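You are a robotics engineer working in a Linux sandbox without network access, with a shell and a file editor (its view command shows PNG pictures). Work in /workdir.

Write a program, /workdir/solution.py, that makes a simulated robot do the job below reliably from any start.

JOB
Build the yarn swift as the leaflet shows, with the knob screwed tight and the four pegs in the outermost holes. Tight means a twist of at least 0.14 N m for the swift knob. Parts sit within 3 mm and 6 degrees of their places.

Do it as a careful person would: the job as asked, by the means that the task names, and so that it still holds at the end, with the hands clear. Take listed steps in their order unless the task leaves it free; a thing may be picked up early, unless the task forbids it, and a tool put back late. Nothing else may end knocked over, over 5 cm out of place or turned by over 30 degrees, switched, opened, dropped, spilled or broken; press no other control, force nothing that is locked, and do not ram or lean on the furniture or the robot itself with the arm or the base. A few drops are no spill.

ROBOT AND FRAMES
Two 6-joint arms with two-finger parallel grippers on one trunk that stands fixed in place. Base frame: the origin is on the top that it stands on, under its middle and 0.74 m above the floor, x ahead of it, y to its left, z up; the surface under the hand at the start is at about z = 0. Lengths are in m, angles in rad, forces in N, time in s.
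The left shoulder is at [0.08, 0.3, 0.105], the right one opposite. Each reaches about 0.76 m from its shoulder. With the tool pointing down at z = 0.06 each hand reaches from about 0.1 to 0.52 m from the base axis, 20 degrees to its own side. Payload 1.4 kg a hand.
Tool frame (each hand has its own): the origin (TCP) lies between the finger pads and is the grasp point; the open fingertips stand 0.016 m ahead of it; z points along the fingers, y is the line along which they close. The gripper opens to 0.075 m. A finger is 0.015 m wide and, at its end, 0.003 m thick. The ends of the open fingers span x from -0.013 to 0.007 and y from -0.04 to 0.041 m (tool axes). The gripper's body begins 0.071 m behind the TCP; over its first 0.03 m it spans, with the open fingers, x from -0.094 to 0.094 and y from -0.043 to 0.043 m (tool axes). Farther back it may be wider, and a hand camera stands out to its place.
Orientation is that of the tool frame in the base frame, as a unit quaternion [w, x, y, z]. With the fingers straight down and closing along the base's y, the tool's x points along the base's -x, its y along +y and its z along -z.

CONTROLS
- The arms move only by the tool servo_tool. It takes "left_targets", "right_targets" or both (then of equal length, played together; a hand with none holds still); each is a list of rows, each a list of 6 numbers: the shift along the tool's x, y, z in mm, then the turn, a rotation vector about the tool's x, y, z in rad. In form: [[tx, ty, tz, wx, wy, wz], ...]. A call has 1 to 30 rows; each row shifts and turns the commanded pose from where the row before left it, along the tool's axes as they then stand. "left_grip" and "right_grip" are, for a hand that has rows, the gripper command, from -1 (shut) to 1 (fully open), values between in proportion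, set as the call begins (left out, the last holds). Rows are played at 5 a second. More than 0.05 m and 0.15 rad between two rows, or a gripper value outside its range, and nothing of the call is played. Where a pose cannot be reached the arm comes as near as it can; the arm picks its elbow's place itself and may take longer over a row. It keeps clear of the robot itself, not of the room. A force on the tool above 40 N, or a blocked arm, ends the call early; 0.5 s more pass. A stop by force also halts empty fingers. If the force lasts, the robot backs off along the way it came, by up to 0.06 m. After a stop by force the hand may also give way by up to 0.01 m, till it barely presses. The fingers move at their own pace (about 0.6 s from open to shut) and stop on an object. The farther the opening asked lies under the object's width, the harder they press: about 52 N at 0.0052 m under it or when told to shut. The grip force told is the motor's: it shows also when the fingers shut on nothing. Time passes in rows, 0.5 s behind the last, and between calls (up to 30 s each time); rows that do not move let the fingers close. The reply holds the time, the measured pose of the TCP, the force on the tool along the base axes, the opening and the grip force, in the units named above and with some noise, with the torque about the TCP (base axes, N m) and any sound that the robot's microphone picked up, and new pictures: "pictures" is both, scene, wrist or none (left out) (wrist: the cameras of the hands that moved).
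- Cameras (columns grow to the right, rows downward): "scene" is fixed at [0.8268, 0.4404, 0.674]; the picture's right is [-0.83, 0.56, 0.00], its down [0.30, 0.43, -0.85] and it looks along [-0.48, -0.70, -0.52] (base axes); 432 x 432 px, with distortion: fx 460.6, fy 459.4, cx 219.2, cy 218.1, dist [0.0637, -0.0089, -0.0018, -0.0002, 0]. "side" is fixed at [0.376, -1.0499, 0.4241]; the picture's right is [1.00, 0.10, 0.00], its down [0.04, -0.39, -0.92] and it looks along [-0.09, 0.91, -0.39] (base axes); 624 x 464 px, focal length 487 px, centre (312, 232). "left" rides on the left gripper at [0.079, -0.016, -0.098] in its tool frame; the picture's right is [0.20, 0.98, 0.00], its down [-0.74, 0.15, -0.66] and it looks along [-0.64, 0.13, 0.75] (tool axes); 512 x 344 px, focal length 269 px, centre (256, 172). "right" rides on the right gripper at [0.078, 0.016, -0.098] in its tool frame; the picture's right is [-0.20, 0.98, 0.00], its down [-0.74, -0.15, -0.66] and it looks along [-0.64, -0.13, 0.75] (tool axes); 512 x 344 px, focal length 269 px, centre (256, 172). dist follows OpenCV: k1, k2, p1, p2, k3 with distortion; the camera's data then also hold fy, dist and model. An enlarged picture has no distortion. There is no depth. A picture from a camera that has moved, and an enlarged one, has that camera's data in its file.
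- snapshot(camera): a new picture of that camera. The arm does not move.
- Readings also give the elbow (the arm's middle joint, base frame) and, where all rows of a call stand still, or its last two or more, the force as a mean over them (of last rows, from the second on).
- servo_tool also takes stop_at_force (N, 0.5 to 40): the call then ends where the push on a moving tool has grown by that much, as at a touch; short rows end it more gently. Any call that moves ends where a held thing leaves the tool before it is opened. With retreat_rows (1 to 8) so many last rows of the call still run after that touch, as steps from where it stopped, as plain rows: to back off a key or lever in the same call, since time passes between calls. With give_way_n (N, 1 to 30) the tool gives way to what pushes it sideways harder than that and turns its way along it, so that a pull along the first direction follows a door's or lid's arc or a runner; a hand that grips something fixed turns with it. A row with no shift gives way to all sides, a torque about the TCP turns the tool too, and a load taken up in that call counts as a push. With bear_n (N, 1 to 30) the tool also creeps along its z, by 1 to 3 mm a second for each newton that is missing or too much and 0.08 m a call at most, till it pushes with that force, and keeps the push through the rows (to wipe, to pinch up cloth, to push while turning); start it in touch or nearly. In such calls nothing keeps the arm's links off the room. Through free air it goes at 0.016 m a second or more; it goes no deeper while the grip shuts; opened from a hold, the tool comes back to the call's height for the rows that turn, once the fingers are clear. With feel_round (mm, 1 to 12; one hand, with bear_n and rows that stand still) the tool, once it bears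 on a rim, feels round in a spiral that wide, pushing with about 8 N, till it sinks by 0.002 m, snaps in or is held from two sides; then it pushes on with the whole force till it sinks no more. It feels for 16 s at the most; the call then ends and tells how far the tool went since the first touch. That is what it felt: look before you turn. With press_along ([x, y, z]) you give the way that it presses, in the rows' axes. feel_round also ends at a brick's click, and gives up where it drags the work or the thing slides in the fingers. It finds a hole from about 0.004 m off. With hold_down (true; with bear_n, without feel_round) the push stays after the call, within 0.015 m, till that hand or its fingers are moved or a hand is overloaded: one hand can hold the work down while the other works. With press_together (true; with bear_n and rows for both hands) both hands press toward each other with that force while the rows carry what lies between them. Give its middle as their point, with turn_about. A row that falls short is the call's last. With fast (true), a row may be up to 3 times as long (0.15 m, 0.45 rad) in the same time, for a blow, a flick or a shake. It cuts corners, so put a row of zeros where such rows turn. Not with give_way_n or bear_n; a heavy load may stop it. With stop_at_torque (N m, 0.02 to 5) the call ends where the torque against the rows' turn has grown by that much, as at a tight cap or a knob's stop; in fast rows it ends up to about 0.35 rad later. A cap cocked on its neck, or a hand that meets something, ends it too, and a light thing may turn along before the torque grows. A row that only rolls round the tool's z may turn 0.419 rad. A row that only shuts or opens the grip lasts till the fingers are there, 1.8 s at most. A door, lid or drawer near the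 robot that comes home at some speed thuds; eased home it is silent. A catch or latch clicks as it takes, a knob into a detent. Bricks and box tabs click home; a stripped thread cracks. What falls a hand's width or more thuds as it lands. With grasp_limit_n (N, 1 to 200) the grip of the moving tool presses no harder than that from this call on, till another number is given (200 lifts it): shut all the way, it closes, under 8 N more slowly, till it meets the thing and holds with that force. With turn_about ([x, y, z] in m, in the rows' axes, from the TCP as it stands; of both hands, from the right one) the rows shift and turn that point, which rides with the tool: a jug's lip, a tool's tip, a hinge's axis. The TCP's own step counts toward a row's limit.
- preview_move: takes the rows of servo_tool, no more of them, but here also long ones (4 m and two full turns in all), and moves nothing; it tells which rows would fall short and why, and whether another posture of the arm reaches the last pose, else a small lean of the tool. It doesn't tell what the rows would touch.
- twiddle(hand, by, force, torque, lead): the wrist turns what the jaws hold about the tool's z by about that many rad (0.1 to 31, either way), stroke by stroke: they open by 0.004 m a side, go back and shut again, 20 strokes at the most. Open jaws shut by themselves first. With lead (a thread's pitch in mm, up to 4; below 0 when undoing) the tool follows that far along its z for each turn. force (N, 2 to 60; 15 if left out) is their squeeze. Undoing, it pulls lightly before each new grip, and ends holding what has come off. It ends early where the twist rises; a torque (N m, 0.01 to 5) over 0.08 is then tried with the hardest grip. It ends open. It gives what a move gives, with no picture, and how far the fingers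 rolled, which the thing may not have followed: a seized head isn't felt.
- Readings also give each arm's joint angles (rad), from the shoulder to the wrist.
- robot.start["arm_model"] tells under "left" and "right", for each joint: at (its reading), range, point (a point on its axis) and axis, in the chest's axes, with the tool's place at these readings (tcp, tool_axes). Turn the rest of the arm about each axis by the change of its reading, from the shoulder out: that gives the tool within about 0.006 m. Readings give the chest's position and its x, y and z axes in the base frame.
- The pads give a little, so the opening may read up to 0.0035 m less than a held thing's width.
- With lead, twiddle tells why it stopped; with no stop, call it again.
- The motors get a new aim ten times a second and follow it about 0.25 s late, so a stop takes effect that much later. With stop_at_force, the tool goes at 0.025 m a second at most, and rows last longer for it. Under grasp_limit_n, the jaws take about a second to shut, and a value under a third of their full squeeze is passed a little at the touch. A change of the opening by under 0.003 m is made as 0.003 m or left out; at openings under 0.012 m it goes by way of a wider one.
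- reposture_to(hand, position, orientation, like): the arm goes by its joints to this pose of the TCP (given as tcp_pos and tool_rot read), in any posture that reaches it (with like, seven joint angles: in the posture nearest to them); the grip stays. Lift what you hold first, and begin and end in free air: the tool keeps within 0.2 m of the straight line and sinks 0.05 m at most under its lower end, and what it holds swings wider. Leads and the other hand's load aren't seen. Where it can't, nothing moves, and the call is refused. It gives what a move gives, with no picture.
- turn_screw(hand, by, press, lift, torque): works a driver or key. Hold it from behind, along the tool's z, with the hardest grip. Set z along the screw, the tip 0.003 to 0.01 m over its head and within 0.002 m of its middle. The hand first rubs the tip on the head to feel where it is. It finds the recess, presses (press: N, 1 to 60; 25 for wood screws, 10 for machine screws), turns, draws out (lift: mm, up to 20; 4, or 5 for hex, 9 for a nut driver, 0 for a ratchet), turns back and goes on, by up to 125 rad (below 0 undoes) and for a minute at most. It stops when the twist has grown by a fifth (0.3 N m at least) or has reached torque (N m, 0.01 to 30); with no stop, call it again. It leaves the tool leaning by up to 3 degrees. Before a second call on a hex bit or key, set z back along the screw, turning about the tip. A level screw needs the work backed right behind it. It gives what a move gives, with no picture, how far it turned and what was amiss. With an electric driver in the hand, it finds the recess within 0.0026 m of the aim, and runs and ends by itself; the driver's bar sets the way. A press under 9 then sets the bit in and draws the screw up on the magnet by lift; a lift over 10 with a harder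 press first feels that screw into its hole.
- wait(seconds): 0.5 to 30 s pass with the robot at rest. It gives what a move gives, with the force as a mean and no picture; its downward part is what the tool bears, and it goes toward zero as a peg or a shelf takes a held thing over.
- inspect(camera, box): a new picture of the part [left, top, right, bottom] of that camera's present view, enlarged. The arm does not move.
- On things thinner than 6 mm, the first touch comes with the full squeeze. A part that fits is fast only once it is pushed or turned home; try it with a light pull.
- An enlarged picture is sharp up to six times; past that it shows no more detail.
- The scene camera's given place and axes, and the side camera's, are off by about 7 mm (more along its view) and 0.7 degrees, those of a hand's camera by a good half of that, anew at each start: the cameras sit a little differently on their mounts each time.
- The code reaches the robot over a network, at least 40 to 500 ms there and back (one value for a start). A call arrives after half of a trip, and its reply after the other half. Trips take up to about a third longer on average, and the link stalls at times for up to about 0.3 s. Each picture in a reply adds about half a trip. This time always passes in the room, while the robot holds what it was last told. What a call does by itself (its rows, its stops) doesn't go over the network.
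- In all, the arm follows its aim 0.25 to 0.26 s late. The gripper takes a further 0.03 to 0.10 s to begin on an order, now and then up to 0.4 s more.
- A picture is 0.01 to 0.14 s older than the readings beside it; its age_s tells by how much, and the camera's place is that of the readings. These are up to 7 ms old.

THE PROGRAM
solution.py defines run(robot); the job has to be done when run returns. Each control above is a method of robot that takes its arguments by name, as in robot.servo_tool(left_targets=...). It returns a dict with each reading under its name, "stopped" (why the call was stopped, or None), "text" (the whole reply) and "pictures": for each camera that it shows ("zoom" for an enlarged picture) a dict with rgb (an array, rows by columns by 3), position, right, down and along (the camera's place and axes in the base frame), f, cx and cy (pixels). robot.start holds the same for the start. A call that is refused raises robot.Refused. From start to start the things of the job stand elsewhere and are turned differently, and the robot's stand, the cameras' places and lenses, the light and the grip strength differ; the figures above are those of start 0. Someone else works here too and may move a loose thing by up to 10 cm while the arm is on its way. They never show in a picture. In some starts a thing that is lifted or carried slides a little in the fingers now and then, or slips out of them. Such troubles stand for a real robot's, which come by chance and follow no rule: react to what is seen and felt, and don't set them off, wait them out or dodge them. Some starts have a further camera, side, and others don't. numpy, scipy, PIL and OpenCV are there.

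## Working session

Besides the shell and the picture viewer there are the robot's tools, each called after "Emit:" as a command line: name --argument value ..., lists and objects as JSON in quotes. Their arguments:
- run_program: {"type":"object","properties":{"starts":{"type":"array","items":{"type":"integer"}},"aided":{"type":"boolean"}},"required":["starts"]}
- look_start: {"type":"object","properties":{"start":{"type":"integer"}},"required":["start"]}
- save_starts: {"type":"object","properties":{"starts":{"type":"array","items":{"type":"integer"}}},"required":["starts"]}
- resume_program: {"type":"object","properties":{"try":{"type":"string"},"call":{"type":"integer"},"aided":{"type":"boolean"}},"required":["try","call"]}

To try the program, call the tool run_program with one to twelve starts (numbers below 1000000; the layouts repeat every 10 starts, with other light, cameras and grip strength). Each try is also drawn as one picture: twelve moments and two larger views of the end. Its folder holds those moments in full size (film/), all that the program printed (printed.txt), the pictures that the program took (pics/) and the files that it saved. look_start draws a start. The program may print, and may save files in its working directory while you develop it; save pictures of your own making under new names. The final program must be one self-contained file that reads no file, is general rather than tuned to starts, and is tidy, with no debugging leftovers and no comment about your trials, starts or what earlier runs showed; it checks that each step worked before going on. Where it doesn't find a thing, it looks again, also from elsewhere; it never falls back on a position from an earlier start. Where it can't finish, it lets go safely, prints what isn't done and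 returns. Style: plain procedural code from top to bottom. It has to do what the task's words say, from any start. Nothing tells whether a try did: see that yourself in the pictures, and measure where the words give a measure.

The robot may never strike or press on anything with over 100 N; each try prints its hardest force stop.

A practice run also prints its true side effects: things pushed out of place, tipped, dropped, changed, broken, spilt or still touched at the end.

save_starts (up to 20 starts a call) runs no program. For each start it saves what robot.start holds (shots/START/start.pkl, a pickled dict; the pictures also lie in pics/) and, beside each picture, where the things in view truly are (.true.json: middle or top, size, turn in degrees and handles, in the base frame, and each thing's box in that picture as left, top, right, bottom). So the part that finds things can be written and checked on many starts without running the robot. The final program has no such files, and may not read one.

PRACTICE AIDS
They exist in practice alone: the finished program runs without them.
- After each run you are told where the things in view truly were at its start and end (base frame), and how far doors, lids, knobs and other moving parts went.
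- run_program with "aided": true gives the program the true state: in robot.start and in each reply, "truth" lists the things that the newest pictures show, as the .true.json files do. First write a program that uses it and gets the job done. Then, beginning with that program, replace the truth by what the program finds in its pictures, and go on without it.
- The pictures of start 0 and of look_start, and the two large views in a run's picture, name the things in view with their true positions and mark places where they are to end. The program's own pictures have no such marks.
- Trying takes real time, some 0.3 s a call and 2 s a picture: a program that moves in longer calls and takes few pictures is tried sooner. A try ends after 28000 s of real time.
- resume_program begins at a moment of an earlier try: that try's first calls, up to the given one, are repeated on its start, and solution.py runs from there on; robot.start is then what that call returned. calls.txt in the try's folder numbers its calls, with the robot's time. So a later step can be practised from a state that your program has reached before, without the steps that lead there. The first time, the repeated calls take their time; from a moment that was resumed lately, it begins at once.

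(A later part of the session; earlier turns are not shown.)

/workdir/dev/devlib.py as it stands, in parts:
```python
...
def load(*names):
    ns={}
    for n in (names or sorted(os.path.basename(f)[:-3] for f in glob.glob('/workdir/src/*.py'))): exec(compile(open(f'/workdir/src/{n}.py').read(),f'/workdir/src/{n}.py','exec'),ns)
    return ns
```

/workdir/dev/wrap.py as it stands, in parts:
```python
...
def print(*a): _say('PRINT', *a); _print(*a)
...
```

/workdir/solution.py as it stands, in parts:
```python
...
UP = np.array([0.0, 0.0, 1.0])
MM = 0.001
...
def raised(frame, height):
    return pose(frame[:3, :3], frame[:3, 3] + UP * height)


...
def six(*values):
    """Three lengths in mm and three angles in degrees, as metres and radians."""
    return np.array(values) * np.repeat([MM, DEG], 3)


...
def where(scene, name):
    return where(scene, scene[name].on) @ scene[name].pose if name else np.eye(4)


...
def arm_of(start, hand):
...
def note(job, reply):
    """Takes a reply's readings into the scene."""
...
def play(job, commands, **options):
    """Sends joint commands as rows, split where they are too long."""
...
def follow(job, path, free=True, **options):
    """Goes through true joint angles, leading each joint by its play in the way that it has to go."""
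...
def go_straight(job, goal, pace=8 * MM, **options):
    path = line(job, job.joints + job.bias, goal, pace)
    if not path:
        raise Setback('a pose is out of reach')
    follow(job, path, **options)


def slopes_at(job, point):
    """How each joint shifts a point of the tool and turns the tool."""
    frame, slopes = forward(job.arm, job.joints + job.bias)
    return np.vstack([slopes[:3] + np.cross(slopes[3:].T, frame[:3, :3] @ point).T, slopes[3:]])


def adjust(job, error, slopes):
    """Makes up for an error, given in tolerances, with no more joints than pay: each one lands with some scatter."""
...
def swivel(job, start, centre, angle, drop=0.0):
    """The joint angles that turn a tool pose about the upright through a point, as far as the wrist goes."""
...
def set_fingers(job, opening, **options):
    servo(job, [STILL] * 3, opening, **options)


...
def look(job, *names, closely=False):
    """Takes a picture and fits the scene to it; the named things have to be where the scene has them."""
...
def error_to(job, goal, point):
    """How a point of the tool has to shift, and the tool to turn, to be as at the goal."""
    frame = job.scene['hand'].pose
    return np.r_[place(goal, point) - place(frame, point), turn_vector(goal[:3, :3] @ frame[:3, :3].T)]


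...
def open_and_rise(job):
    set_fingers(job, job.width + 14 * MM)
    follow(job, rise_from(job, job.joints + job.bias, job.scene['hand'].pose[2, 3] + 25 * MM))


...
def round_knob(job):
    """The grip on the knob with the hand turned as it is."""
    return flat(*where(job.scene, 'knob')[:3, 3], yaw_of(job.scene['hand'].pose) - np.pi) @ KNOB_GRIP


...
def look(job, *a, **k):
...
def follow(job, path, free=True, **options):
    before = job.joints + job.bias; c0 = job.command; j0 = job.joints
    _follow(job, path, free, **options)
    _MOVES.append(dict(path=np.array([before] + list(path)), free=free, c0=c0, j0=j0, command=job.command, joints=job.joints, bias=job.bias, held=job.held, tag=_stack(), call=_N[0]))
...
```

Emit:
run_program --starts '[120,121,122,123,124,125,126,127,128,129,130,131]'

```text
start 120: the program ran to its end; ended at 1167 s after 584 calls; force stops 0; side effects: none; picture: runs/046_start120/film.png
truly, at the start (base frame, m): swift foot middle [0.233, -0.35, 0.038], turned 90.0 degrees; cross foot middle [0.258, -0.59, 0.018], turned -180.0 degrees; nylon spacer middle [0.178, -0.515, 0.014], turned -90.0 degrees; swift arm middle [0.363, -0.335, 0.017], turned 90.0 degrees; swift arm middle [0.426, -0.335, 0.017], turned 90.0 degrees; yarn peg middle [0.388, -0.075, 0.056], turned -90.0 degrees; yarn peg middle [0.333, -0.075, 0.056], turned -90.0 degrees; yarn peg middle [0.278, -0.075, 0.056], turned -90.0 degrees; yarn peg middle [0.223, -0.075, 0.056], turned -90.0 degrees; swift knob middle [0.208, -0.175, 0.02], turned -90.0 degrees; swift parts board middle [0.288, -0.35, 0.013], turned 90.0 degrees
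truly, at the end (base frame, m): swift foot middle [0.229, -0.327, 0.038], turned 129.0 degrees; cross foot middle [0.229, -0.327, 0.018], turned -141.0 degrees; nylon spacer middle [0.228, -0.328, 0.034], turned -36.0 degrees; swift arm middle [0.228, -0.327, 0.049], turned 129.0 degrees; swift arm middle [0.229, -0.327, 0.049], turned 39.0 degrees; yarn peg middle [0.369, -0.215, 0.088], turned -111.0 degrees; yarn peg middle [0.114, -0.188, 0.088], turned -66.0 degrees; yarn peg middle [0.343, -0.466, 0.088], turned -171.0 degrees; yarn peg middle [0.088, -0.439, 0.088], turned 129.0 degrees; swift knob middle [0.229, -0.327, 0.071], turned -35.0 degrees; swift parts board middle [0.288, -0.35, 0.013], turned 90.0 degrees; yarn swift leaflet middle [-0.141, -0.308, 0.133], turned 95.0 degrees
the cross foot is not where it was
the swift is built

start 121: the program ran to its end; ended at 1316 s after 571 calls; force stops 0; side effects: none; picture: runs/046_start121/film.png
truly, at the start (base frame, m): swift foot middle [0.233, -0.35, 0.038], turned 90.0 degrees; cross foot middle [0.258, -0.59, 0.018], turned -180.0 degrees; nylon spacer middle [0.178, -0.515, 0.014], turned -90.0 degrees; swift arm middle [0.363, -0.335, 0.017], turned 90.0 degrees; swift arm middle [0.426, -0.335, 0.017], turned 90.0 degrees; yarn peg middle [0.388, -0.075, 0.056], turned -90.0 degrees; yarn peg middle [0.333, -0.075, 0.056], turned -90.0 degrees; yarn peg middle [0.278, -0.075, 0.056], turned -90.0 degrees; yarn peg middle [0.223, -0.075, 0.056], turned -90.0 degrees; swift knob middle [0.208, -0.175, 0.02], turned -90.0 degrees; swift parts board middle [0.288, -0.35, 0.013], turned 90.0 degrees; cross wall middle [0.211, -0.12, -0.217], turned 90.0 degrees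; cross wall middle [0.179, -0.12, -0.217], turned 90.0 degrees
truly, at the end (base frame, m): swift foot middle [0.232, -0.292, 0.038], turned 48.0 degrees; cross foot middle [0.232, -0.291, 0.018], turned 138.0 degrees; nylon spacer middle [0.231, -0.291, 0.034], turned -26.0 degrees; swift arm middle [0.232, -0.291, 0.049], turned 49.0 degrees; swift arm middle [0.232, -0.291, 0.049], turned 138.0 degrees; yarn peg middle [0.35, -0.155, 0.088], turned -104.0 degrees; yarn peg middle [0.097, -0.171, 0.088], turned -56.0 degrees; yarn peg middle [0.366, -0.411, 0.088], turned -161.0 degrees; yarn peg middle [0.114, -0.427, 0.088], turned 139.0 degrees; swift knob middle [0.232, -0.292, 0.071], turned -28.0 degrees; swift parts board middle [0.288, -0.35, 0.013], turned 90.0 degrees; yarn swift leaflet middle [-0.14, -0.317, 0.133], turned 96.0 degrees
a peg is not to be seen
the swift is built

start 122: the program ran to its end; ended at 1036 s after 534 calls; force stops 0; side effects: none; picture: runs/046_start122/film.png
truly, at the start (base frame, m): swift foot middle [0.233, -0.3, 0.038], turned 90.0 degrees; cross foot middle [0.258, -0.54, 0.018], turned -180.0 degrees; nylon spacer middle [0.178, -0.465, 0.014], turned -90.0 degrees; swift arm middle [0.363, -0.285, 0.017], turned 90.0 degrees; swift arm middle [0.426, -0.285, 0.017], turned 90.0 degrees; yarn peg middle [0.388, -0.025, 0.056], turned -90.0 degrees; yarn peg middle [0.333, -0.025, 0.056], turned -90.0 degrees; yarn peg middle [0.278, -0.025, 0.056], turned -90.0 degrees; yarn peg middle [0.223, -0.025, 0.056], turned -90.0 degrees; swift knob middle [0.208, -0.125, 0.02], turned -90.0 degrees; swift parts board middle [0.288, -0.3, 0.013], turned 90.0 degrees; crate sign middle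 [0.179, 0.09, -0.203], turned 90.0 degrees; cross wall middle [0.211, -0.07, -0.217], turned 90.0 degrees
truly, at the end (base frame, m): swift foot middle [0.229, -0.302, 0.038], turned 43.0 degrees; cross foot middle [0.229, -0.301, 0.018], turned 133.0 degrees; nylon spacer middle [0.229, -0.301, 0.034], turned -31.0 degrees; swift arm middle [0.229, -0.301, 0.049], turned 44.0 degrees; swift arm middle [0.229, -0.301, 0.049], turned 135.0 degrees; yarn peg middle [0.358, -0.175, 0.088], turned -105.0 degrees; yarn peg middle [0.102, -0.173, 0.088], turned -60.0 degrees; yarn peg middle [0.355, -0.43, 0.088], turned -165.0 degrees; yarn peg middle [0.1, -0.427, 0.088], turned 135.0 degrees; swift knob middle [0.229, -0.302, 0.071], turned -32.0 degrees; swift parts board middle [0.288, -0.3, 0.013], turned 90.0 degrees; yarn swift leaflet middle [-0.143, -0.288, 0.133], turned 98.0 degrees; crate sign middle [0.179, 0.09, -0.203], turned 90.0 degrees
the swift is built

start 123: the program ran to its end; ended at 1048 s after 515 calls; force stops 0; side effects: none; picture: runs/046_start123/film.png
truly, at the start (base frame, m): swift foot middle [0.233, -0.35, 0.038], turned 90.0 degrees; cross foot middle [0.258, -0.59, 0.018], turned 180.0 degrees; nylon spacer middle [0.178, -0.515, 0.014], turned -90.0 degrees; swift arm middle [0.363, -0.335, 0.017], turned 90.0 degrees; swift arm middle [0.426, -0.335, 0.017], turned 90.0 degrees; yarn peg middle [0.388, -0.075, 0.056], turned -90.0 degrees; yarn peg middle [0.333, -0.075, 0.056], turned -90.0 degrees; yarn peg middle [0.278, -0.075, 0.056], turned -90.0 degrees; yarn peg middle [0.223, -0.075, 0.056], turned -90.0 degrees; swift knob middle [0.208, -0.175, 0.02], turned -90.0 degrees; swift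 parts board middle [0.288, -0.35, 0.013], turned 90.0 degrees
truly, at the end (base frame, m): swift foot middle [0.231, -0.325, 0.038], turned 128.0 degrees; cross foot middle [0.231, -0.324, 0.018], turned -141.0 degrees; nylon spacer middle [0.23, -0.325, 0.034], turned -36.0 degrees; swift arm middle [0.231, -0.325, 0.049], turned 129.0 degrees; swift arm middle [0.231, -0.324, 0.049], turned 39.0 degrees; yarn peg middle [0.37, -0.21, 0.088], turned -110.0 degrees; yarn peg middle [0.116, -0.186, 0.088], turned -65.0 degrees; yarn peg middle [0.346, -0.464, 0.088], turned -171.0 degrees; yarn peg middle [0.092, -0.438, 0.088], turned 143.0 degrees; swift knob middle [0.231, -0.325, 0.071], turned -22.0 degrees; swift parts board middle [0.288, -0.35, 0.013], turned 90.0 degrees; yarn swift leaflet middle [-0.143, -0.297, 0.133], turned 96.0 degrees
the swift is built

start 124: the program ran to its end; ended at 1033 s after 520 calls; force stops 0; side effects: none; picture: runs/046_start124/film.png
truly, at the start (base frame, m): swift foot middle [0.233, -0.3, 0.038], turned 90.0 degrees; cross foot middle [0.258, -0.54, 0.018], turned -180.0 degrees; nylon spacer middle [0.178, -0.465, 0.014], turned -90.0 degrees; swift arm middle [0.363, -0.285, 0.017], turned 90.0 degrees; swift arm middle [0.426, -0.285, 0.017], turned 90.0 degrees; yarn peg middle [0.388, -0.025, 0.056], turned -90.0 degrees; yarn peg middle [0.333, -0.025, 0.056], turned -90.0 degrees; yarn peg middle [0.278, -0.025, 0.056], turned -90.0 degrees; yarn peg middle [0.223, -0.025, 0.056], turned -90.0 degrees; swift knob middle [0.208, -0.125, 0.02], turned -90.0 degrees; swift parts board middle [0.288, -0.3, 0.013], turned 90.0 degrees
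truly, at the end (base frame, m): swift foot middle [0.224, -0.303, 0.038], turned 41.0 degrees; cross foot middle [0.224, -0.303, 0.018], turned 132.0 degrees; nylon spacer middle [0.224, -0.304, 0.034], turned -33.0 degrees; swift arm middle [0.225, -0.303, 0.049], turned 43.0 degrees; swift arm middle [0.224, -0.303, 0.049], turned 133.0 degrees; yarn peg middle [0.357, -0.181, 0.088], turned -107.0 degrees; yarn peg middle [0.101, -0.172, 0.088], turned -61.0 degrees; yarn peg middle [0.347, -0.434, 0.088], turned -167.0 degrees; yarn peg middle [0.093, -0.425, 0.088], turned 148.0 degrees; swift knob middle [0.224, -0.303, 0.071], turned -34.0 degrees; swift parts board middle [0.288, -0.3, 0.013], turned 90.0 degrees; yarn swift leaflet middle [-0.139, -0.277, 0.133], turned 91.0 degrees
the swift is built

start 125: the program ran to its end; ended at 1193 s after 557 calls; force stops 0; side effects: none; picture: runs/046_start125/film.png
truly, at the start (base frame, m): swift foot middle [0.233, -0.3, 0.038], turned 90.0 degrees; cross foot middle [0.258, -0.54, 0.018], turned 180.0 degrees; nylon spacer middle [0.178, -0.465, 0.014], turned -90.0 degrees; swift arm middle [0.363, -0.285, 0.017], turned 90.0 degrees; swift arm middle [0.426, -0.285, 0.017], turned 90.0 degrees; yarn peg middle [0.388, -0.025, 0.056], turned -90.0 degrees; yarn peg middle [0.333, -0.025, 0.056], turned -90.0 degrees; yarn peg middle [0.278, -0.025, 0.056], turned -90.0 degrees; yarn peg middle [0.223, -0.025, 0.056], turned -90.0 degrees; swift knob middle [0.208, -0.125, 0.02], turned -90.0 degrees; swift parts board middle [0.288, -0.3, 0.013], turned 90.0 degrees
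truly, at the end (base frame, m): swift foot middle [0.227, -0.32, 0.038], turned 128.0 degrees; cross foot middle [0.227, -0.32, 0.018], turned -141.0 degrees; nylon spacer middle [0.227, -0.321, 0.034], turned -51.0 degrees; swift arm middle [0.227, -0.321, 0.049], turned 129.0 degrees; swift arm middle [0.227, -0.321, 0.049], turned 39.0 degrees; yarn peg middle [0.367, -0.207, 0.088], turned -111.0 degrees; yarn peg middle [0.113, -0.182, 0.088], turned -65.0 degrees; yarn peg middle [0.342, -0.46, 0.088], turned -170.0 degrees; yarn peg middle [0.088, -0.434, 0.088], turned 144.0 degrees; swift knob middle [0.227, -0.32, 0.071], turned -174.0 degrees; swift parts board middle [0.288, -0.3, 0.013], turned 90.0 degrees; yarn swift leaflet middle [-0.142, -0.312, 0.133], turned 91.0 degrees
the swift is built

start 126: the program ran to its end; ended at 1067 s after 490 calls; force stops 0; side effects: none; picture: runs/046_start126/film.png
truly, at the start (base frame, m): swift foot middle [0.233, -0.35, 0.038], turned 90.0 degrees; cross foot middle [0.258, -0.59, 0.018], turned -180.0 degrees; nylon spacer middle [0.178, -0.515, 0.014], turned -90.0 degrees; swift arm middle [0.363, -0.335, 0.017], turned 90.0 degrees; swift arm middle [0.426, -0.335, 0.017], turned 90.0 degrees; yarn peg middle [0.388, -0.075, 0.056], turned -90.0 degrees; yarn peg middle [0.333, -0.075, 0.056], turned -90.0 degrees; yarn peg middle [0.278, -0.075, 0.056], turned -90.0 degrees; yarn peg middle [0.223, -0.075, 0.056], turned -90.0 degrees; swift knob middle [0.208, -0.175, 0.02], turned -90.0 degrees; swift parts board middle [0.288, -0.35, 0.013], turned 90.0 degrees
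truly, at the end (base frame, m): swift foot middle [0.227, -0.324, 0.038], turned 128.0 degrees; cross foot middle [0.227, -0.324, 0.018], turned -141.0 degrees; nylon spacer middle [0.227, -0.324, 0.034], turned -37.0 degrees; swift arm middle [0.226, -0.324, 0.049], turned 131.0 degrees; swift arm middle [0.226, -0.324, 0.049], turned 39.0 degrees; yarn peg middle [0.366, -0.211, 0.088], turned -111.0 degrees; yarn peg middle [0.108, -0.188, 0.088], turned -64.0 degrees; yarn peg middle [0.343, -0.46, 0.088], turned 175.0 degrees; yarn peg middle [0.086, -0.438, 0.088], turned 143.0 degrees; swift knob middle [0.227, -0.324, 0.071], turned -156.0 degrees; swift parts board middle [0.288, -0.35, 0.013], turned 90.0 degrees; yarn swift leaflet middle [-0.141, -0.301, 0.133], turned 92.0 degrees
the swift is built

start 127: the program ran to its end; ended at 1017 s after 520 calls; force stops 0; side effects: none; picture: runs/046_start127/film.png
truly, at the start (base frame, m): swift foot middle [0.233, -0.3, 0.038], turned 90.0 degrees; cross foot middle [0.258, -0.54, 0.018], turned 180.0 degrees; nylon spacer middle [0.178, -0.465, 0.014], turned -90.0 degrees; swift arm middle [0.363, -0.285, 0.017], turned 90.0 degrees; swift arm middle [0.426, -0.285, 0.017], turned 90.0 degrees; yarn peg middle [0.388, -0.025, 0.056], turned -90.0 degrees; yarn peg middle [0.333, -0.025, 0.056], turned -90.0 degrees; yarn peg middle [0.278, -0.025, 0.056], turned -90.0 degrees; yarn peg middle [0.223, -0.025, 0.056], turned -90.0 degrees; swift knob middle [0.208, -0.125, 0.02], turned -90.0 degrees; swift parts board middle [0.288, -0.3, 0.013], turned 90.0 degrees
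truly, at the end (base frame, m): swift foot middle [0.23, -0.29, 0.038], turned 42.0 degrees; cross foot middle [0.23, -0.29, 0.018], turned 134.0 degrees; nylon spacer middle [0.229, -0.29, 0.034], turned -47.0 degrees; swift arm middle [0.229, -0.289, 0.049], turned 44.0 degrees; swift arm middle [0.229, -0.29, 0.049], turned 135.0 degrees; yarn peg middle [0.359, -0.164, 0.088], turned -106.0 degrees; yarn peg middle [0.103, -0.162, 0.088], turned -60.0 degrees; yarn peg middle [0.356, -0.418, 0.088], turned -165.0 degrees; yarn peg middle [0.1, -0.415, 0.088], turned 134.0 degrees; swift knob middle [0.23, -0.29, 0.071], turned -34.0 degrees; swift parts board middle [0.288, -0.3, 0.013], turned 90.0 degrees; yarn swift leaflet middle [-0.137, -0.278, 0.133], turned 82.0 degrees
the swift is built

start 128: the program ran to its end; ended at 1027 s after 477 calls; force stops 0; side effects: none; picture: runs/046_start128/film.png
truly, at the start (base frame, m): swift foot middle [0.233, -0.3, 0.038], turned 90.0 degrees; cross foot middle [0.258, -0.54, 0.018], turned -180.0 degrees; nylon spacer middle [0.178, -0.465, 0.014], turned -90.0 degrees; swift arm middle [0.363, -0.285, 0.017], turned 90.0 degrees; swift arm middle [0.426, -0.285, 0.017], turned 90.0 degrees; yarn peg middle [0.388, -0.025, 0.056], turned -90.0 degrees; yarn peg middle [0.333, -0.025, 0.056], turned -90.0 degrees; yarn peg middle [0.278, -0.025, 0.056], turned -90.0 degrees; yarn peg middle [0.223, -0.025, 0.056], turned -90.0 degrees; swift knob middle [0.208, -0.125, 0.02], turned -90.0 degrees; swift parts board middle [0.288, -0.3, 0.013], turned 90.0 degrees
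truly, at the end (base frame, m): swift foot middle [0.231, -0.305, 0.038], turned 134.0 degrees; cross foot middle [0.231, -0.305, 0.018], turned -137.0 degrees; nylon spacer middle [0.23, -0.305, 0.034], turned -31.0 degrees; swift arm middle [0.23, -0.305, 0.049], turned 135.0 degrees; swift arm middle [0.231, -0.304, 0.049], turned 45.0 degrees; yarn peg middle [0.357, -0.176, 0.088], turned -105.0 degrees; yarn peg middle [0.103, -0.177, 0.088], turned -60.0 degrees; yarn peg middle [0.357, -0.431, 0.088], turned -165.0 degrees; yarn peg middle [0.104, -0.432, 0.088], turned 135.0 degrees; swift knob middle [0.231, -0.305, 0.071], turned -32.0 degrees; swift parts board middle [0.288, -0.3, 0.013], turned 90.0 degrees; yarn swift leaflet middle [-0.14, -0.32, 0.133], turned 96.0 degrees
the swift is built

start 129: the program ran to its end; ended at 1135 s after 579 calls; force stops 0; side effects: none; picture: runs/046_start129/film.png
truly, at the start (base frame, m): swift foot middle [0.233, -0.35, 0.038], turned 90.0 degrees; cross foot middle [0.258, -0.59, 0.018], turned -180.0 degrees; nylon spacer middle [0.178, -0.515, 0.014], turned -90.0 degrees; swift arm middle [0.363, -0.335, 0.017], turned 90.0 degrees; swift arm middle [0.426, -0.335, 0.017], turned 90.0 degrees; yarn peg middle [0.388, -0.075, 0.056], turned -90.0 degrees; yarn peg middle [0.333, -0.075, 0.056], turned -90.0 degrees; yarn peg middle [0.278, -0.075, 0.056], turned -90.0 degrees; yarn peg middle [0.223, -0.075, 0.056], turned -90.0 degrees; swift knob middle [0.208, -0.175, 0.02], turned -90.0 degrees; swift parts board middle [0.288, -0.35, 0.013], turned 90.0 degrees; cross wall middle [0.211, -0.12, -0.217], turned 90.0 degrees; cross wall middle [0.179, -0.12, -0.217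], turned 90.0 degrees
truly, at the end (base frame, m): swift foot middle [0.233, -0.306, 0.038], turned 132.0 degrees; cross foot middle [0.233, -0.305, 0.018], turned -137.0 degrees; nylon spacer middle [0.233, -0.305, 0.034], turned -37.0 degrees; swift arm middle [0.233, -0.305, 0.049], turned 133.0 degrees; swift arm middle [0.233, -0.305, 0.049], turned 44.0 degrees; yarn peg middle [0.362, -0.18, 0.088], turned -106.0 degrees; yarn peg middle [0.109, -0.175, 0.088], turned -62.0 degrees; yarn peg middle [0.356, -0.436, 0.088], turned -167.0 degrees; yarn peg middle [0.103, -0.429, 0.088], turned 149.0 degrees; swift knob middle [0.233, -0.306, 0.071], turned -36.0 degrees; swift parts board middle [0.288, -0.35, 0.013], turned 90.0 degrees; yarn swift leaflet middle [-0.139, -0.279, 0.133], turned 88.0 degrees
the cross foot is not where it was
the swift is built

start 130: the program ran to its end; ended at 1001 s after 503 calls; force stops 0; side effects: none; picture: runs/046_start130/film.png
truly, at the start (base frame, m): swift foot middle [0.233, -0.35, 0.038], turned 90.0 degrees; cross foot middle [0.258, -0.59, 0.018], turned -180.0 degrees; nylon spacer middle [0.178, -0.515, 0.014], turned -90.0 degrees; swift arm middle [0.363, -0.335, 0.017], turned 90.0 degrees; swift arm middle [0.426, -0.335, 0.017], turned 90.0 degrees; yarn peg middle [0.388, -0.075, 0.056], turned -90.0 degrees; yarn peg middle [0.333, -0.075, 0.056], turned -90.0 degrees; yarn peg middle [0.278, -0.075, 0.056], turned -90.0 degrees; yarn peg middle [0.223, -0.075, 0.056], turned -90.0 degrees; swift knob middle [0.208, -0.175, 0.02], turned -90.0 degrees; swift parts board middle [0.288, -0.35, 0.013], turned 90.0 degrees
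truly, at the end (base frame, m): swift foot middle [0.23, -0.327, 0.038], turned 128.0 degrees; cross foot middle [0.23, -0.326, 0.018], turned -141.0 degrees; nylon spacer middle [0.229, -0.327, 0.034], turned -41.0 degrees; swift arm middle [0.229, -0.327, 0.049], turned 129.0 degrees; swift arm middle [0.229, -0.327, 0.049], turned 38.0 degrees; yarn peg middle [0.37, -0.215, 0.088], turned -112.0 degrees; yarn peg middle [0.117, -0.187, 0.088], turned -66.0 degrees; yarn peg middle [0.342, -0.468, 0.088], turned -172.0 degrees; yarn peg middle [0.088, -0.439, 0.088], turned 128.0 degrees; swift knob middle [0.23, -0.327, 0.071], turned -55.0 degrees; swift parts board middle [0.288, -0.35, 0.013], turned 90.0 degrees; yarn swift leaflet middle [-0.141, -0.308, 0.133], turned 95.0 degrees
the swift is built

start 131: the program ran to its end; ended at 1063 s after 526 calls; force stops 0; side effects: none; picture: runs/046_start131/film.png
truly, at the start (base frame, m): swift foot middle [0.233, -0.35, 0.038], turned 90.0 degrees; cross foot middle [0.258, -0.59, 0.018], turned -180.0 degrees; nylon spacer middle [0.178, -0.515, 0.014], turned -90.0 degrees; swift arm middle [0.363, -0.335, 0.017], turned 90.0 degrees; swift arm middle [0.426, -0.335, 0.017], turned 90.0 degrees; yarn peg middle [0.388, -0.075, 0.056], turned -90.0 degrees; yarn peg middle [0.333, -0.075, 0.056], turned -90.0 degrees; yarn peg middle [0.278, -0.075, 0.056], turned -90.0 degrees; yarn peg middle [0.223, -0.075, 0.056], turned -90.0 degrees; swift knob middle [0.208, -0.175, 0.02], turned -90.0 degrees; swift parts board middle [0.288, -0.35, 0.013], turned 90.0 degrees
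truly, at the end (base frame, m): swift foot middle [0.23, -0.291, 0.038], turned 47.0 degrees; cross foot middle [0.23, -0.291, 0.018], turned 138.0 degrees; nylon spacer middle [0.23, -0.291, 0.034], turned -25.0 degrees; swift arm middle [0.23, -0.291, 0.049], turned 48.0 degrees; swift arm middle [0.23, -0.291, 0.049], turned 136.0 degrees; yarn peg middle [0.35, -0.157, 0.088], turned -102.0 degrees; yarn peg middle [0.1, -0.167, 0.088], turned -88.0 degrees; yarn peg middle [0.361, -0.415, 0.088], turned 153.0 degrees; yarn peg middle [0.11, -0.425, 0.088], turned 138.0 degrees; swift knob middle [0.23, -0.291, 0.071], turned -27.0 degrees; swift parts board middle [0.288, -0.35, 0.013], turned 90.0 degrees; yarn swift leaflet middle [-0.14, -0.317, 0.133], turned 96.0 degrees
the swift is built
```

```bash
cd /workdir; python dev/sm.py 046; cat dev/t43.py | head -20
```

```text
046_start120 S15s; foot#4; <<PRINT the cross foot is not where it was>>; S12s; crossf#12 a2 d1 l8; spacer#30 a4 d1 l6; lowera#48 a2 d1 l4; uppera#62 a10 d1 l4; knob#84 a6 d1 r24; peg4#125 a4 d1 l3; peg3#140 a5 d1 l2; peg2#155 d1 l3; peg1#166 a8 d1 l2; S10s(-0.3); <<PRINT the swift is built>>; Fmax 6.0 T [0.28, 0.3, 0.32, 0.51]
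046_start121 S15s; foot#4; crossf#11 a4 d1 l9; spacer#32 d1 l6; lowera#46 a7 d1 l5; uppera#66 a2 d1 l4; knob#80 a1 d2 r21; peg4#114 a2 d1 l3; peg3#127 a1 d1 l1; peg2#137 a1 d1 l3; peg1#149 d1 l2; S11s(-3.0) ALIGN1; S15s(0.4); <<PRINT a peg is not to be seen>>; S11s(0.4); <<PRINT the swift is built>>; Fmax 8.0 T [0.24, 0.28, 0.25, 0.41]
046_start122 S15s; foot#4; crossf#11 a1 d1 l13; spacer#33 a2 d1 l6; lowera#49 a6 d1 l4; uppera#67 a3 d1 l3; knob#81 a1 d2 r19; peg4#113 a1 d1 l3; peg3#125 a11 d1 l2; peg2#146 a4 d1 l2; peg1#160 a1 d1 l3; S11s(2.0); <<PRINT the swift is built>>; Fmax 9.0 T [0.31, 0.32, 0.31, 0.43]
046_start123 S16s; foot#4; crossf#11 a2 d1 l10; spacer#31 a2 d1 l6; lowera#47 a1 d1 l4; uppera#60 a3 d1 l3; knob#74 a6 d1 r17; peg4#108 a1 d1 l3; peg3#120 a11 d1 l2; peg2#141 a3 d1 l3; peg1#155 a1 d1 l3; S11s(1.0); <<PRINT the swift is built>>; Fmax 11.0 T [0.33, 0.3, 0.28, 0.39]
046_start124 S15s; foot#4; crossf#11 a2 d1 l9; spacer#30 d1 l6; lowera#44 a7 d1 l4; uppera#63 a1 d1 l3; knob#75 d1 r17; peg4#103 a1 d1 l3; peg3#115 d1 l2; peg2#125 a14 d3 l3; peg1#152 a7 d1 l3; S12s(1.8); <<PRINT the swift is built>>; Fmax 10.0 T [0.31, 0.33, 0.33, 0.53]
046_start125 S14s; foot#4; crossf#11 a1 d1 l9; spacer#29 a7 d1 l6; lowera#50 a7 d1 l4; uppera#69 a2 d1 l3; knob#82 a5 d1 r27; peg4#125 a2 d1 l3; peg3#138 d1 l2; peg2#148 a8 d1 l3; peg1#167 a8 d1 l2; S11s(0.6); <<PRINT the swift is built>>; Fmax 9.0 T [0.35, 0.35, 0.35, 0.44]
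046_start126 S15s; foot#4; crossf#11 d1 l6; spacer#25 a5 d1 l6; lowera#44 a2 d1 l4; uppera#58 a1 d1 l3; knob#70 a1 d1 r19; peg4#101 a5 d1 l3; peg3#117 a2 d1 l2; peg2#129 a2 d1 l3; peg1#142 a5 d1 l2; S12s(1.7); <<PRINT the swift is built>>; Fmax 6.0 T [0.28, 0.33, 0.3, 0.42]
046_start127 S15s; foot#4; crossf#11 a2 d1 l8; spacer#29 d1 l6; lowera#43 a5 d1 l4; uppera#60 d1 l15; knob#83 a5 d2 r17; peg4#117 d1 l3; peg3#128 a2 d1 l2; peg2#140 a2 d1 l2; peg1#152 a1 d1 l2; S12s(2.1); <<PRINT the swift is built>>; Fmax 12.0 T [0.33, 0.33, 0.32, 0.47]
046_start128 S14s; foot#4; crossf#11 a3 d1 l7; spacer#29 d1 l6; lowera#43 a2 d1 l4; uppera#57 a1 d1 l5; knob#71 a3 d1 r17; peg4#102 d1 l4; peg3#114 d1 l3; peg2#125 d1 l2; peg1#135 a2 d1 l2; S11s(1.7); <<PRINT the swift is built>>; Fmax 7.0 T [0.32, 0.33, 0.28, 0.42]
046_start129 S16s; foot#4; <<PRINT the cross foot is not where it was>>; S12s; foot#12; crossf#19 a8 d1 l9; spacer#44 a1 d1 l6; lowera#59 a9 d1 l8; uppera#84 a1 d1 l6; knob#99 d1 r21; peg4#131 a1 d1 l4; peg3#144 a1 d1 l2; peg2#155 a5 d1 l3; peg1#171 d1 l2; S11s(1.6); <<PRINT the swift is built>>; Fmax 10.0 T [0.34, 0.31, 0.32, 0.47]
046_start130 S16s; foot#4; crossf#11 a2 d1 l8; spacer#29 d1 l6; lowera#43 a2 d1 l7; uppera#60 d1 l3; knob#71 d1 r21; peg4#103 a1 d1 l3; peg3#115 a2 d1 l2; peg2#127 a4 d1 l3; peg1#142 a1 d1 l2; S12s(0.2); <<PRINT the swift is built>>; Fmax 7.0 T [0.31, 0.3, 0.25, 0.39]
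046_start131 S15s; foot#4; crossf#11 a1 d1 l7; spacer#27 a1 d1 l6; lowera#42 a7 d1 l4; uppera#61 a2 d1 l11; knob#82 a1 d1 r25; peg4#119 d1 l4; peg3#131 a1 d1 l2; peg2#142 a2 d1 l3; peg1#155 d1 l1; S12s(-0.2); <<PRINT the swift is built>>; Fmax 8.0 T [0.11, 0.16, 0.32, 0.43]
import sys, pickle, glob, numpy as np
sys.path.insert(0,'/workdir/dev')
from ov import *
np.set_printoptions(precision=1,suppress=True,linewidth=200)
tot=0
for d in sorted(glob.glob('runs/0[23]*')):
    if d<'runs/027': continue
    try: st,LOG,calls=pickle.load(open(d+'/log.pkl','rb'))
    except Exception as e: continue
    out=[]; tot+=1
    for i,(a,b) in enumerate(zip(LOG,LOG[1:])):
        h=b['held']
        if not h or h not in a['scene'] or h not in b['scene']: continue
        if not b['tag'].startswith(('take','pick','carry_to')): continue
        pa=inverse(a['scene']['hand'].pose)@where(a['scene'],h); pb=b['scene'][h].pose
        sh=(pb[:3,3]-pa[:3,3])*1000; ang=turn_vector(pb[:3,:3]@pa[:3,:3].T)/DEG
        tc=(place(pb@inverse(pa),[0,0,0.008])-[0,0,0.008])*1000
        if np.abs(tc).max()>2.5 or np.abs(ang[:2]).max()>3: out.append(f"   #{i+1} {b['tag'][:8]} {h} t={calls[b['call']-1][2]['clock']} shift {tc} turn {ang}")
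    for i,(n,k,r) in enumerate(calls):
        if r.get('stopped') and 'left the tool' in r['stopped']:
```

```bash
cd /workdir && grep "weigh peg\|SURVEY" runs/046_start121/log.txt | cut -c1-330 | head -40; ls runs/046_start121
```

```text
SURVEY c 25 bias [ -0. -14.  32.  66. -17. -37.]
      weigh peg 1 as peg: 95% 470 at [-83.  -0.   2.] 0.0
      weigh peg 2 as peg: 96% 486 at [-28.   0.   2.] 0.0
      weigh peg 3 as peg: 95% 503 at [27. -0.  2.] -0.0
      weigh peg 4 as peg: 94% 404 at [82. -0.  2.] 0.0
SURVEYED 15s [('board', None), ('lower arm', None), ('upper arm', None), ('foot', None), ('cross foot', None), ('rack', None), ('knob', None), ('spacer', None), ('peg 1', 'rack'), ('peg 2', 'rack'), ('peg 3', 'rack'), ('peg 4', 'rack')] askew 
SURVEY c 504 bias [ -1.  -5.  21.  74. -22. -40.]
      weigh peg 1 as peg: 94% 429 at [-180.   -0.    2.] -0.0
      weigh peg 2 as peg: 96% 594 at [180.   0.   3.] -0.0
      weigh peg 3 as peg: 86% 218 at [-180.   -0.    2.] 0.0
      weigh peg 4 as peg: 94% 597 at [180.  -0.   2.] 0.0
SURVEYED 11s [('board', None), ('foot', None), ('cross foot', 'foot'), ('spacer', 'foot'), ('lower arm', 'foot'), ('upper arm', 'lower arm'), ('knob', 'foot'), ('rack', None), ('peg 1', 'lower arm'), ('peg 2', 'lower arm'), ('peg 3', 'upper arm'), ('peg 4', 'upper arm')] askew -2.9674171847617954
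SURVEY c 544 bias [  0.  -6.  21.  74. -20. -37.]
      weigh peg 1 as peg: 95% 551 at [-180.    0.    2.] 0.0
      weigh peg 2 as peg: 94% 493 at [180.   0.   2.] -0.0
      weigh peg 3 as peg: 0% 0 at [-180.    0.    2.] 0.0
      weigh peg 3 as peg: 96% 673 at [180.  -0.   3.] 0.0
      weigh peg 4 as peg: 4% -425 at [-83.  -0.   4.] -0.0
      weigh peg 4 as peg: 4% -376 at [-28.  -0.   2.] -0.0
      weigh peg 4 as peg: 3% -284 at [27.  0.  2.] 0.0
      weigh peg 4 as peg: 5% -167 at [82. -0.  2.] -0.0
      weigh peg 4 as peg: 0% 0 at [-180.    0.   10.] 0.0
      weigh peg 4 as peg: 4% -426 at [-82.   0.  10.] -0.0
      weigh peg 4 as peg: 7% -350 at [-27.   0.  10.] -0.0
      weigh peg 4 as peg: 9% -228 at [28.  0. 10.] -0.0
      weigh peg 4 as peg: 3% -176 at [83.  0. 10.] -0.0
SURVEYED 15s [('board', None), ('foot', None), ('cross foot', 'foot'), ('spacer', 'foot'), ('lower arm', 'foot'), ('upper arm', 'lower arm'), ('knob', 'foot'), ('rack', None), ('peg 1', 'lower arm'), ('peg 2', 'lower arm'), ('peg 3', 'upper arm')] askew 0.3690509439469761
SURVEY c 570 bias [  1.  -6.  21.  73. -20. -32.]
      weigh peg 1 as peg: 96% 456 at [-180.   -0.    2.] 0.0
      weigh peg 2 as peg: 95% 581 at [180.   0.   2.] -0.0
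      weigh peg 3 as peg: 86% 220 at [-180.    0.    2.] 0.0
      weigh peg 4 as peg: 95% 602 at [180.  -0.   2.] -0.0
SURVEYED 11s [('board', None), ('foot', None), ('cross foot', 'foot'), ('spacer', 'foot'), ('lower arm', 'foot'), ('upper arm', 'lower arm'), ('knob', 'foot'), ('rack', None), ('peg 1', 'lower arm'), ('peg 2', 'lower arm'), ('peg 3', 'upper arm'), ('peg 4', 'upper arm')] askew 0.3642956209881444
calls.txt
film
film.png
log.pkl
log.txt
moves.pkl
pics
printed.txt
solution.py
surv.pkl
```

```bash
cd /workdir && for s in 123 130 125; do echo == $s; grep "torque\|STOP" runs/046_start$s/log.txt | cut -c1-150 | awk '{printf "%s | ", ($1=="torque"? $2" "$3 : $0)} END{print ""}'; done; python - <<'EOF'
import pickle, numpy as np
for s in (123,130):
    st,LOG,calls=pickle.load(open(f'/workdir/runs/046_start{s}/log.pkl','rb'))
    idx=[i for i,(n,k,r) in enumerate(calls) if r.get('stopped')]
    i0=idx[-1]
    print(s,idx)
    for i in range(i0-2,i0+32):
        n,k,r=calls[i]
        print(i,len(k.get('right_targets',[])),{a:b for a,b in k.items() if a not in('right_targets',)},'roll',r['right_joint angles'][6],'T',r['right_torque'][2],'Fz',r['right_ft_force'][2],'w',r['right_width'],'grip',r['right_grip_force'])
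EOF
```

```text
== 123
   STOP servo_tool stopped in row 28 (right hand): the torque grew by the amount asked; the commanded pose is now the measured one | 0.13 11.4 | 0.26 9.6 | 0.24 8.9 | 0.28 10.5 | 0.3 10.9 | 0.28 10.1 | 0.28 10.3 | 0.21 10.3 | 0.07 9.9 | 0.1 9.4 | 0.22 9.1 | 0.31 9.8 | 0.33 9.0 | 0.3 8.7 | 0.28 10.5 | 0.39 8.7 | -0.05 0.8 | 
== 130
   STOP servo_tool stopped in row 21 (right hand): the torque grew by the amount asked; the commanded pose is now the measured one | 0.09 10.3 | 0.29 9.3 | 0.23 9.3 | 0.27 9.3 | 0.25 9.3 | 0.27 10.4 | 0.22 9.3 | 0.23 8.0 | 0.22 8.6 | 0.22 8.4 | 0.25 8.1 | 0.3 9.2 | 0.27 9.5 | 0.31 9.9 | 0.3 8.3 | 0.25 8.4 | 0.39 10.0 | -0.09 2.4 | 
== 125
   STOP servo_tool stopped in row 28 (right hand): the torque grew by the amount asked; the commanded pose is now the measured one | 0.14 9.8 | 0.28 9.7 | 0.3 9.3 | 0.27 11.1 | 0.32 9.1 | 0.29 10.7 | 0.35 10.0 | 0.35 10.5 | 0.35 9.7 | 0.44 9.4 | -0.01 1.9 | 
123 [315]
313 1 {'pictures': 'wrist'} roll -1.199 T -0.03 Fz 0.8 w 0.0437 grip 0.0
314 3 {'grasp_limit_n': 15, 'right_grip': -1.0} roll -1.208 T -0.08 Fz 1.1 w 0.0309 grip 13.7
315 30 {'stop_at_torque': 0.15} roll 1.133 T -0.18 Fz 0.8 w 0.0307 grip 11.4
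316 1 {} roll 1.131 T -0.11 Fz 0.4 w 0.0307 grip 11.6
317 3 {'right_grip': 0.17333333333333334} roll 1.126 T -0.03 Fz -0.9 w 0.0437 grip 0.1
318 30 {} roll -1.206 T -0.06 Fz 2.7 w 0.0437 grip 0.1
319 4 {} roll -1.223 T -0.05 Fz 1.7 w 0.0437 grip 0.1
320 1 {'pictures': 'wrist'} roll -1.223 T -0.03 Fz 1.4 w 0.0437 grip 0.0
321 7 {} roll -1.223 T 0.02 Fz 0.8 w 0.0437 grip 0.1
322 1 {'pictures': 'wrist'} roll -1.223 T -0.04 Fz 1.0 w 0.0437 grip 0.1
323 7 {} roll -1.216 T 0.11 Fz 1.3 w 0.0437 grip 0.0
324 1 {'pictures': 'wrist'} roll -1.216 T 0.06 Fz 1.7 w 0.0437 grip 0.1
325 3 {'grasp_limit_n': 200, 'right_grip': -1.0} roll -1.216 T 0.02 Fz 1.7 w 0.0307 grip 59.0
326 2 {} roll -1.208 T 0.13 Fz 11.4 w 0.0307 grip 59.3
327 2 {} roll -1.189 T 0.26 Fz 9.6 w 0.0307 grip 59.2
328 2 {} roll -1.162 T 0.24 Fz 8.9 w 0.0307 grip 58.6
329 2 {} roll -1.14 T 0.28 Fz 10.5 w 0.0307 grip 58.4
330 2 {} roll -1.112 T 0.3 Fz 10.9 w 0.0307 grip 58.4
331 2 {} roll -1.086 T 0.28 Fz 10.1 w 0.0307 grip 58.8
332 2 {} roll -1.059 T 0.28 Fz 10.3 w 0.0307 grip 57.9
333 2 {} roll -1.025 T 0.21 Fz 10.3 w 0.0304 grip 57.0
334 2 {} roll -0.99 T 0.07 Fz 9.9 w 0.0304 grip 55.9
335 2 {} roll -0.967 T 0.1 Fz 9.4 w 0.0302 grip 54.8
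336 2 {} roll -0.949 T 0.22 Fz 9.1 w 0.0299 grip 54.7
337 2 {} roll -0.934 T 0.31 Fz 9.8 w 0.0299 grip 54.7
338 2 {} roll -0.908 T 0.33 Fz 9.0 w 0.0299 grip 54.1
339 2 {} roll -0.878 T 0.3 Fz 8.7 w 0.0299 grip 54.4
340 2 {} roll -0.853 T 0.28 Fz 10.5 w 0.0299 grip 54.7
341 2 {} roll -0.829 T 0.39 Fz 8.7 w 0.0299 grip 55.0
342 2 {} roll -0.834 T -0.05 Fz 0.8 w 0.0299 grip 54.7
343 3 {'right_grip': 0.17066666666666674} roll -0.834 T -0.03 Fz 1.1 w 0.0439 grip 0.2
344 8 {} roll -0.834 T -0.04 Fz -2.9 w 0.0439 grip 0.0
345 1 {'pictures': 'wrist'} roll -0.834 T -0.06 Fz -2.0 w 0.0439 grip 0.1
346 3 {'grasp_limit_n': 200, 'right_grip': -0.002666666666666595} roll -0.838 T -0.06 Fz -2.9 w 0.0369 grip 0.1
130 [315]
313 1 {'pictures': 'wrist'} roll -1.171 T -0.07 Fz 1.3 w 0.0439 grip 0.1
314 3 {'grasp_limit_n': 15, 'right_grip': -1.0} roll -1.176 T -0.03 Fz 2.1 w 0.031 grip 10.9
315 30 {'stop_at_torque': 0.15} roll 0.513 T -0.2 Fz 1.5 w 0.0312 grip 11.8
316 1 {} roll 0.513 T -0.13 Fz -0.6 w 0.0312 grip 11.8
317 3 {'right_grip': 0.17333333333333334} roll 0.497 T -0.07 Fz -0.4 w 0.0442 grip 0.2
318 30 {} roll -1.192 T -0.06 Fz 1.3 w 0.0442 grip 0.0
319 4 {} roll -1.201 T -0.05 Fz 1.3 w 0.0442 grip 0.1
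320 1 {'pictures': 'wrist'} roll -1.201 T -0.07 Fz 1.6 w 0.0442 grip 0.2
321 7 {} roll -1.204 T -0.05 Fz -0.1 w 0.0442 grip 0.1
322 1 {'pictures': 'wrist'} roll -1.204 T -0.09 Fz 0.5 w 0.0442 grip 0.1
323 7 {} roll -1.244 T -0.05 Fz 1.3 w 0.0442 grip 0.1
324 1 {'pictures': 'wrist'} roll -1.244 T -0.03 Fz 0.7 w 0.0442 grip 0.1
325 3 {'grasp_limit_n': 200, 'right_grip': -1.0} roll -1.244 T -0.04 Fz 0.1 w 0.0307 grip 52.1
326 2 {} roll -1.241 T 0.09 Fz 10.3 w 0.0307 grip 52.4
327 2 {} roll -1.232 T 0.29 Fz 9.3 w 0.0307 grip 51.8
328 2 {} roll -1.213 T 0.23 Fz 9.3 w 0.0307 grip 51.8
329 2 {} roll -1.185 T 0.27 Fz 9.3 w 0.0307 grip 52.0
330 2 {} roll -1.166 T 0.25 Fz 9.3 w 0.0307 grip 52.3
331 2 {} roll -1.14 T 0.27 Fz 10.4 w 0.0307 grip 52.1
332 2 {} roll -1.108 T 0.22 Fz 9.3 w 0.0305 grip 51.8
333 2 {} roll -1.075 T 0.23 Fz 8.0 w 0.0305 grip 52.0
334 2 {} roll -1.045 T 0.22 Fz 8.6 w 0.0302 grip 51.9
335 2 {} roll -1.021 T 0.22 Fz 8.4 w 0.03 grip 52.0
336 2 {} roll -0.997 T 0.25 Fz 8.1 w 0.03 grip 52.3
337 2 {} roll -0.979 T 0.3 Fz 9.2 w 0.03 grip 52.3
338 2 {} roll -0.96 T 0.27 Fz 9.5 w 0.03 grip 52.1
339 2 {} roll -0.929 T 0.31 Fz 9.9 w 0.03 grip 51.7
340 2 {} roll -0.906 T 0.3 Fz 8.3 w 0.03 grip 52.0
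341 2 {} roll -0.88 T 0.25 Fz 8.4 w 0.03 grip 52.1
342 2 {} roll -0.86 T 0.39 Fz 10.0 w 0.03 grip 52.1
343 2 {} roll -0.866 T -0.09 Fz 2.4 w 0.03 grip 51.9
344 3 {'right_grip': 0.17333333333333334} roll -0.866 T -0.06 Fz 0.3 w 0.0439 grip 0.0
345 8 {} roll -0.869 T -0.06 Fz -2.9 w 0.0439 grip 0.0
346 1 {'pictures': 'wrist'} roll -0.869 T -0.08 Fz -2.6 w 0.0439 grip 0.1
```

```bash
cd /workdir && cat > dev/exp26.py <<'EOF'

# ---- experiment: the twist that undoes the tightened knob
def run(robot):
    import pickle, glob
    for folder in ('046_start123', '046_start130', '046_start121'):
        st, LOG, calls = pickle.load(open(f'/workdir/runs/{folder}/log.pkl', 'rb'))
        L = [L for L in LOG if L['tag'].startswith('screw_knob')][-1]
        if abs(calls[L['call'] - 1][2]['clock'] - robot.start['clock']) < 3: break
    job = SimpleNamespace(robot=robot, arm=arm_of(st, 'right'), scene=L['scene'], **L['extra']); note(job, robot.start)
    start = round_knob(job); go_straight(job, start)
    follow(job, swivel(job, start, start[:3, 3], -1.0))
    tolerance = six(1, 1, 1.5, 1, 1, 10)
    for _ in range(5):
        look(job, 'foot', 'knob')
        error = error_to(job, round_knob(job), UP * 10 * MM) / tolerance
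        if np.abs(error).max() < 1: break
        adjust(job, error, slopes_at(job, UP * 10 * MM) / tolerance[:, None])
    set_fingers(job, 0, grasp_limit_n=200)
    way = swivel(job, raised(job.scene['hand'].pose, -10 * MM), where(job.scene, 'knob')[:3, 3], 0.87)
    offset = job.command - way[0]; out = []
    for joints in way[1:]:
        play(job, [joints + offset] * 2); out.append(job.reply['right_torque'][2])
    print(folder, out)
    play(job, [job.joints + job.sag] * 2); open_and_rise(job)
EOF
cat src/*.py dev/exp26.py > solution.py; python - <<'EOF'
import pickle
for f in ('046_start123','046_start130'):
    st,LOG,calls=pickle.load(open(f'/workdir/runs/{f}/log.pkl','rb'))
    print(f,[L['call'] for L in LOG if L['tag'].startswith('screw_knob')])
EOF
```

```text
046_start123 [346]
046_start130 [347]
```

Emit:
resume_program --try "046_start123" --call 346

```text
start 123: the program ran to its end; ended at 765 s after 39 calls; force stops 0; side effects: none; picture: runs/047_start123/film.png
truly, at the start (base frame, m): swift foot middle [0.233, -0.35, 0.038], turned 90.0 degrees; cross foot middle [0.258, -0.59, 0.018], turned 180.0 degrees; nylon spacer middle [0.178, -0.515, 0.014], turned -90.0 degrees; swift arm middle [0.363, -0.335, 0.017], turned 90.0 degrees; swift arm middle [0.426, -0.335, 0.017], turned 90.0 degrees; yarn peg middle [0.388, -0.075, 0.056], turned -90.0 degrees; yarn peg middle [0.333, -0.075, 0.056], turned -90.0 degrees; yarn peg middle [0.278, -0.075, 0.056], turned -90.0 degrees; yarn peg middle [0.223, -0.075, 0.056], turned -90.0 degrees; swift knob middle [0.208, -0.175, 0.02], turned -90.0 degrees; swift parts board middle [0.288, -0.35, 0.013], turned 90.0 degrees
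truly, at the end (base frame, m): swift foot middle [0.23, -0.325, 0.038], turned 130.0 degrees; cross foot middle [0.231, -0.325, 0.018], turned -141.0 degrees; nylon spacer middle [0.23, -0.325, 0.034], turned -34.0 degrees; swift arm middle [0.23, -0.325, 0.049], turned 131.0 degrees; swift arm middle [0.23, -0.325, 0.049], turned 41.0 degrees; yarn peg middle [0.388, -0.075, 0.056], turned -90.0 degrees; yarn peg middle [0.333, -0.075, 0.056], turned -90.0 degrees; yarn peg middle [0.278, -0.075, 0.056], turned -90.0 degrees; yarn peg middle [0.223, -0.075, 0.056], turned -90.0 degrees; swift knob middle [0.23, -0.325, 0.071], turned 25.0 degrees; swift parts board middle [0.288, -0.35, 0.013], turned 90.0 degrees; yarn swift leaflet middle [-0.143, -0.297, 0.133], turned 96.0 degrees
046_start123 [0.0, -0.19, -0.32, -0.3, -0.29, -0.31, -0.31, -0.3, -0.31, -0.27, -0.23, -0.2, -0.22, -0.17, -0.16, -0.16, -0.13, -0.12, -0.12, -0.09, -0.08, -0.08, -0.11, -0.08, -0.05, -0.07, -0.09, -0.1, -0.05]
```

Emit:
resume_program --try "046_start130" --call 347

```text
start 130: the program ran to its end; ended at 741 s after 41 calls; force stops 0; side effects: none; picture: runs/048_start130/film.png
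truly, at the start (base frame, m): swift foot middle [0.233, -0.35, 0.038], turned 90.0 degrees; cross foot middle [0.258, -0.59, 0.018], turned -180.0 degrees; nylon spacer middle [0.178, -0.515, 0.014], turned -90.0 degrees; swift arm middle [0.363, -0.335, 0.017], turned 90.0 degrees; swift arm middle [0.426, -0.335, 0.017], turned 90.0 degrees; yarn peg middle [0.388, -0.075, 0.056], turned -90.0 degrees; yarn peg middle [0.333, -0.075, 0.056], turned -90.0 degrees; yarn peg middle [0.278, -0.075, 0.056], turned -90.0 degrees; yarn peg middle [0.223, -0.075, 0.056], turned -90.0 degrees; swift knob middle [0.208, -0.175, 0.02], turned -90.0 degrees; swift parts board middle [0.288, -0.35, 0.013], turned 90.0 degrees
truly, at the end (base frame, m): swift foot middle [0.23, -0.326, 0.038], turned 130.0 degrees; cross foot middle [0.23, -0.326, 0.018], turned -141.0 degrees; nylon spacer middle [0.229, -0.327, 0.034], turned -40.0 degrees; swift arm middle [0.23, -0.327, 0.049], turned 129.0 degrees; swift arm middle [0.23, -0.327, 0.049], turned 38.0 degrees; yarn peg middle [0.388, -0.075, 0.056], turned -90.0 degrees; yarn peg middle [0.333, -0.075, 0.056], turned -90.0 degrees; yarn peg middle [0.278, -0.075, 0.056], turned -90.0 degrees; yarn peg middle [0.223, -0.075, 0.056], turned -90.0 degrees; swift knob middle [0.23, -0.326, 0.071], turned -7.0 degrees; swift parts board middle [0.288, -0.35, 0.013], turned 90.0 degrees; yarn swift leaflet middle [-0.141, -0.308, 0.133], turned 95.0 degrees
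046_start130 [-0.08, -0.24, -0.31, -0.31, -0.36, -0.31, -0.31, -0.27, -0.28, -0.29, -0.24, -0.23, -0.21, -0.17, -0.16, -0.14, -0.16, -0.09, -0.08, -0.09, -0.08, -0.07, -0.11, -0.09, -0.04, -0.09, -0.06, -0.04, -0.11]
```

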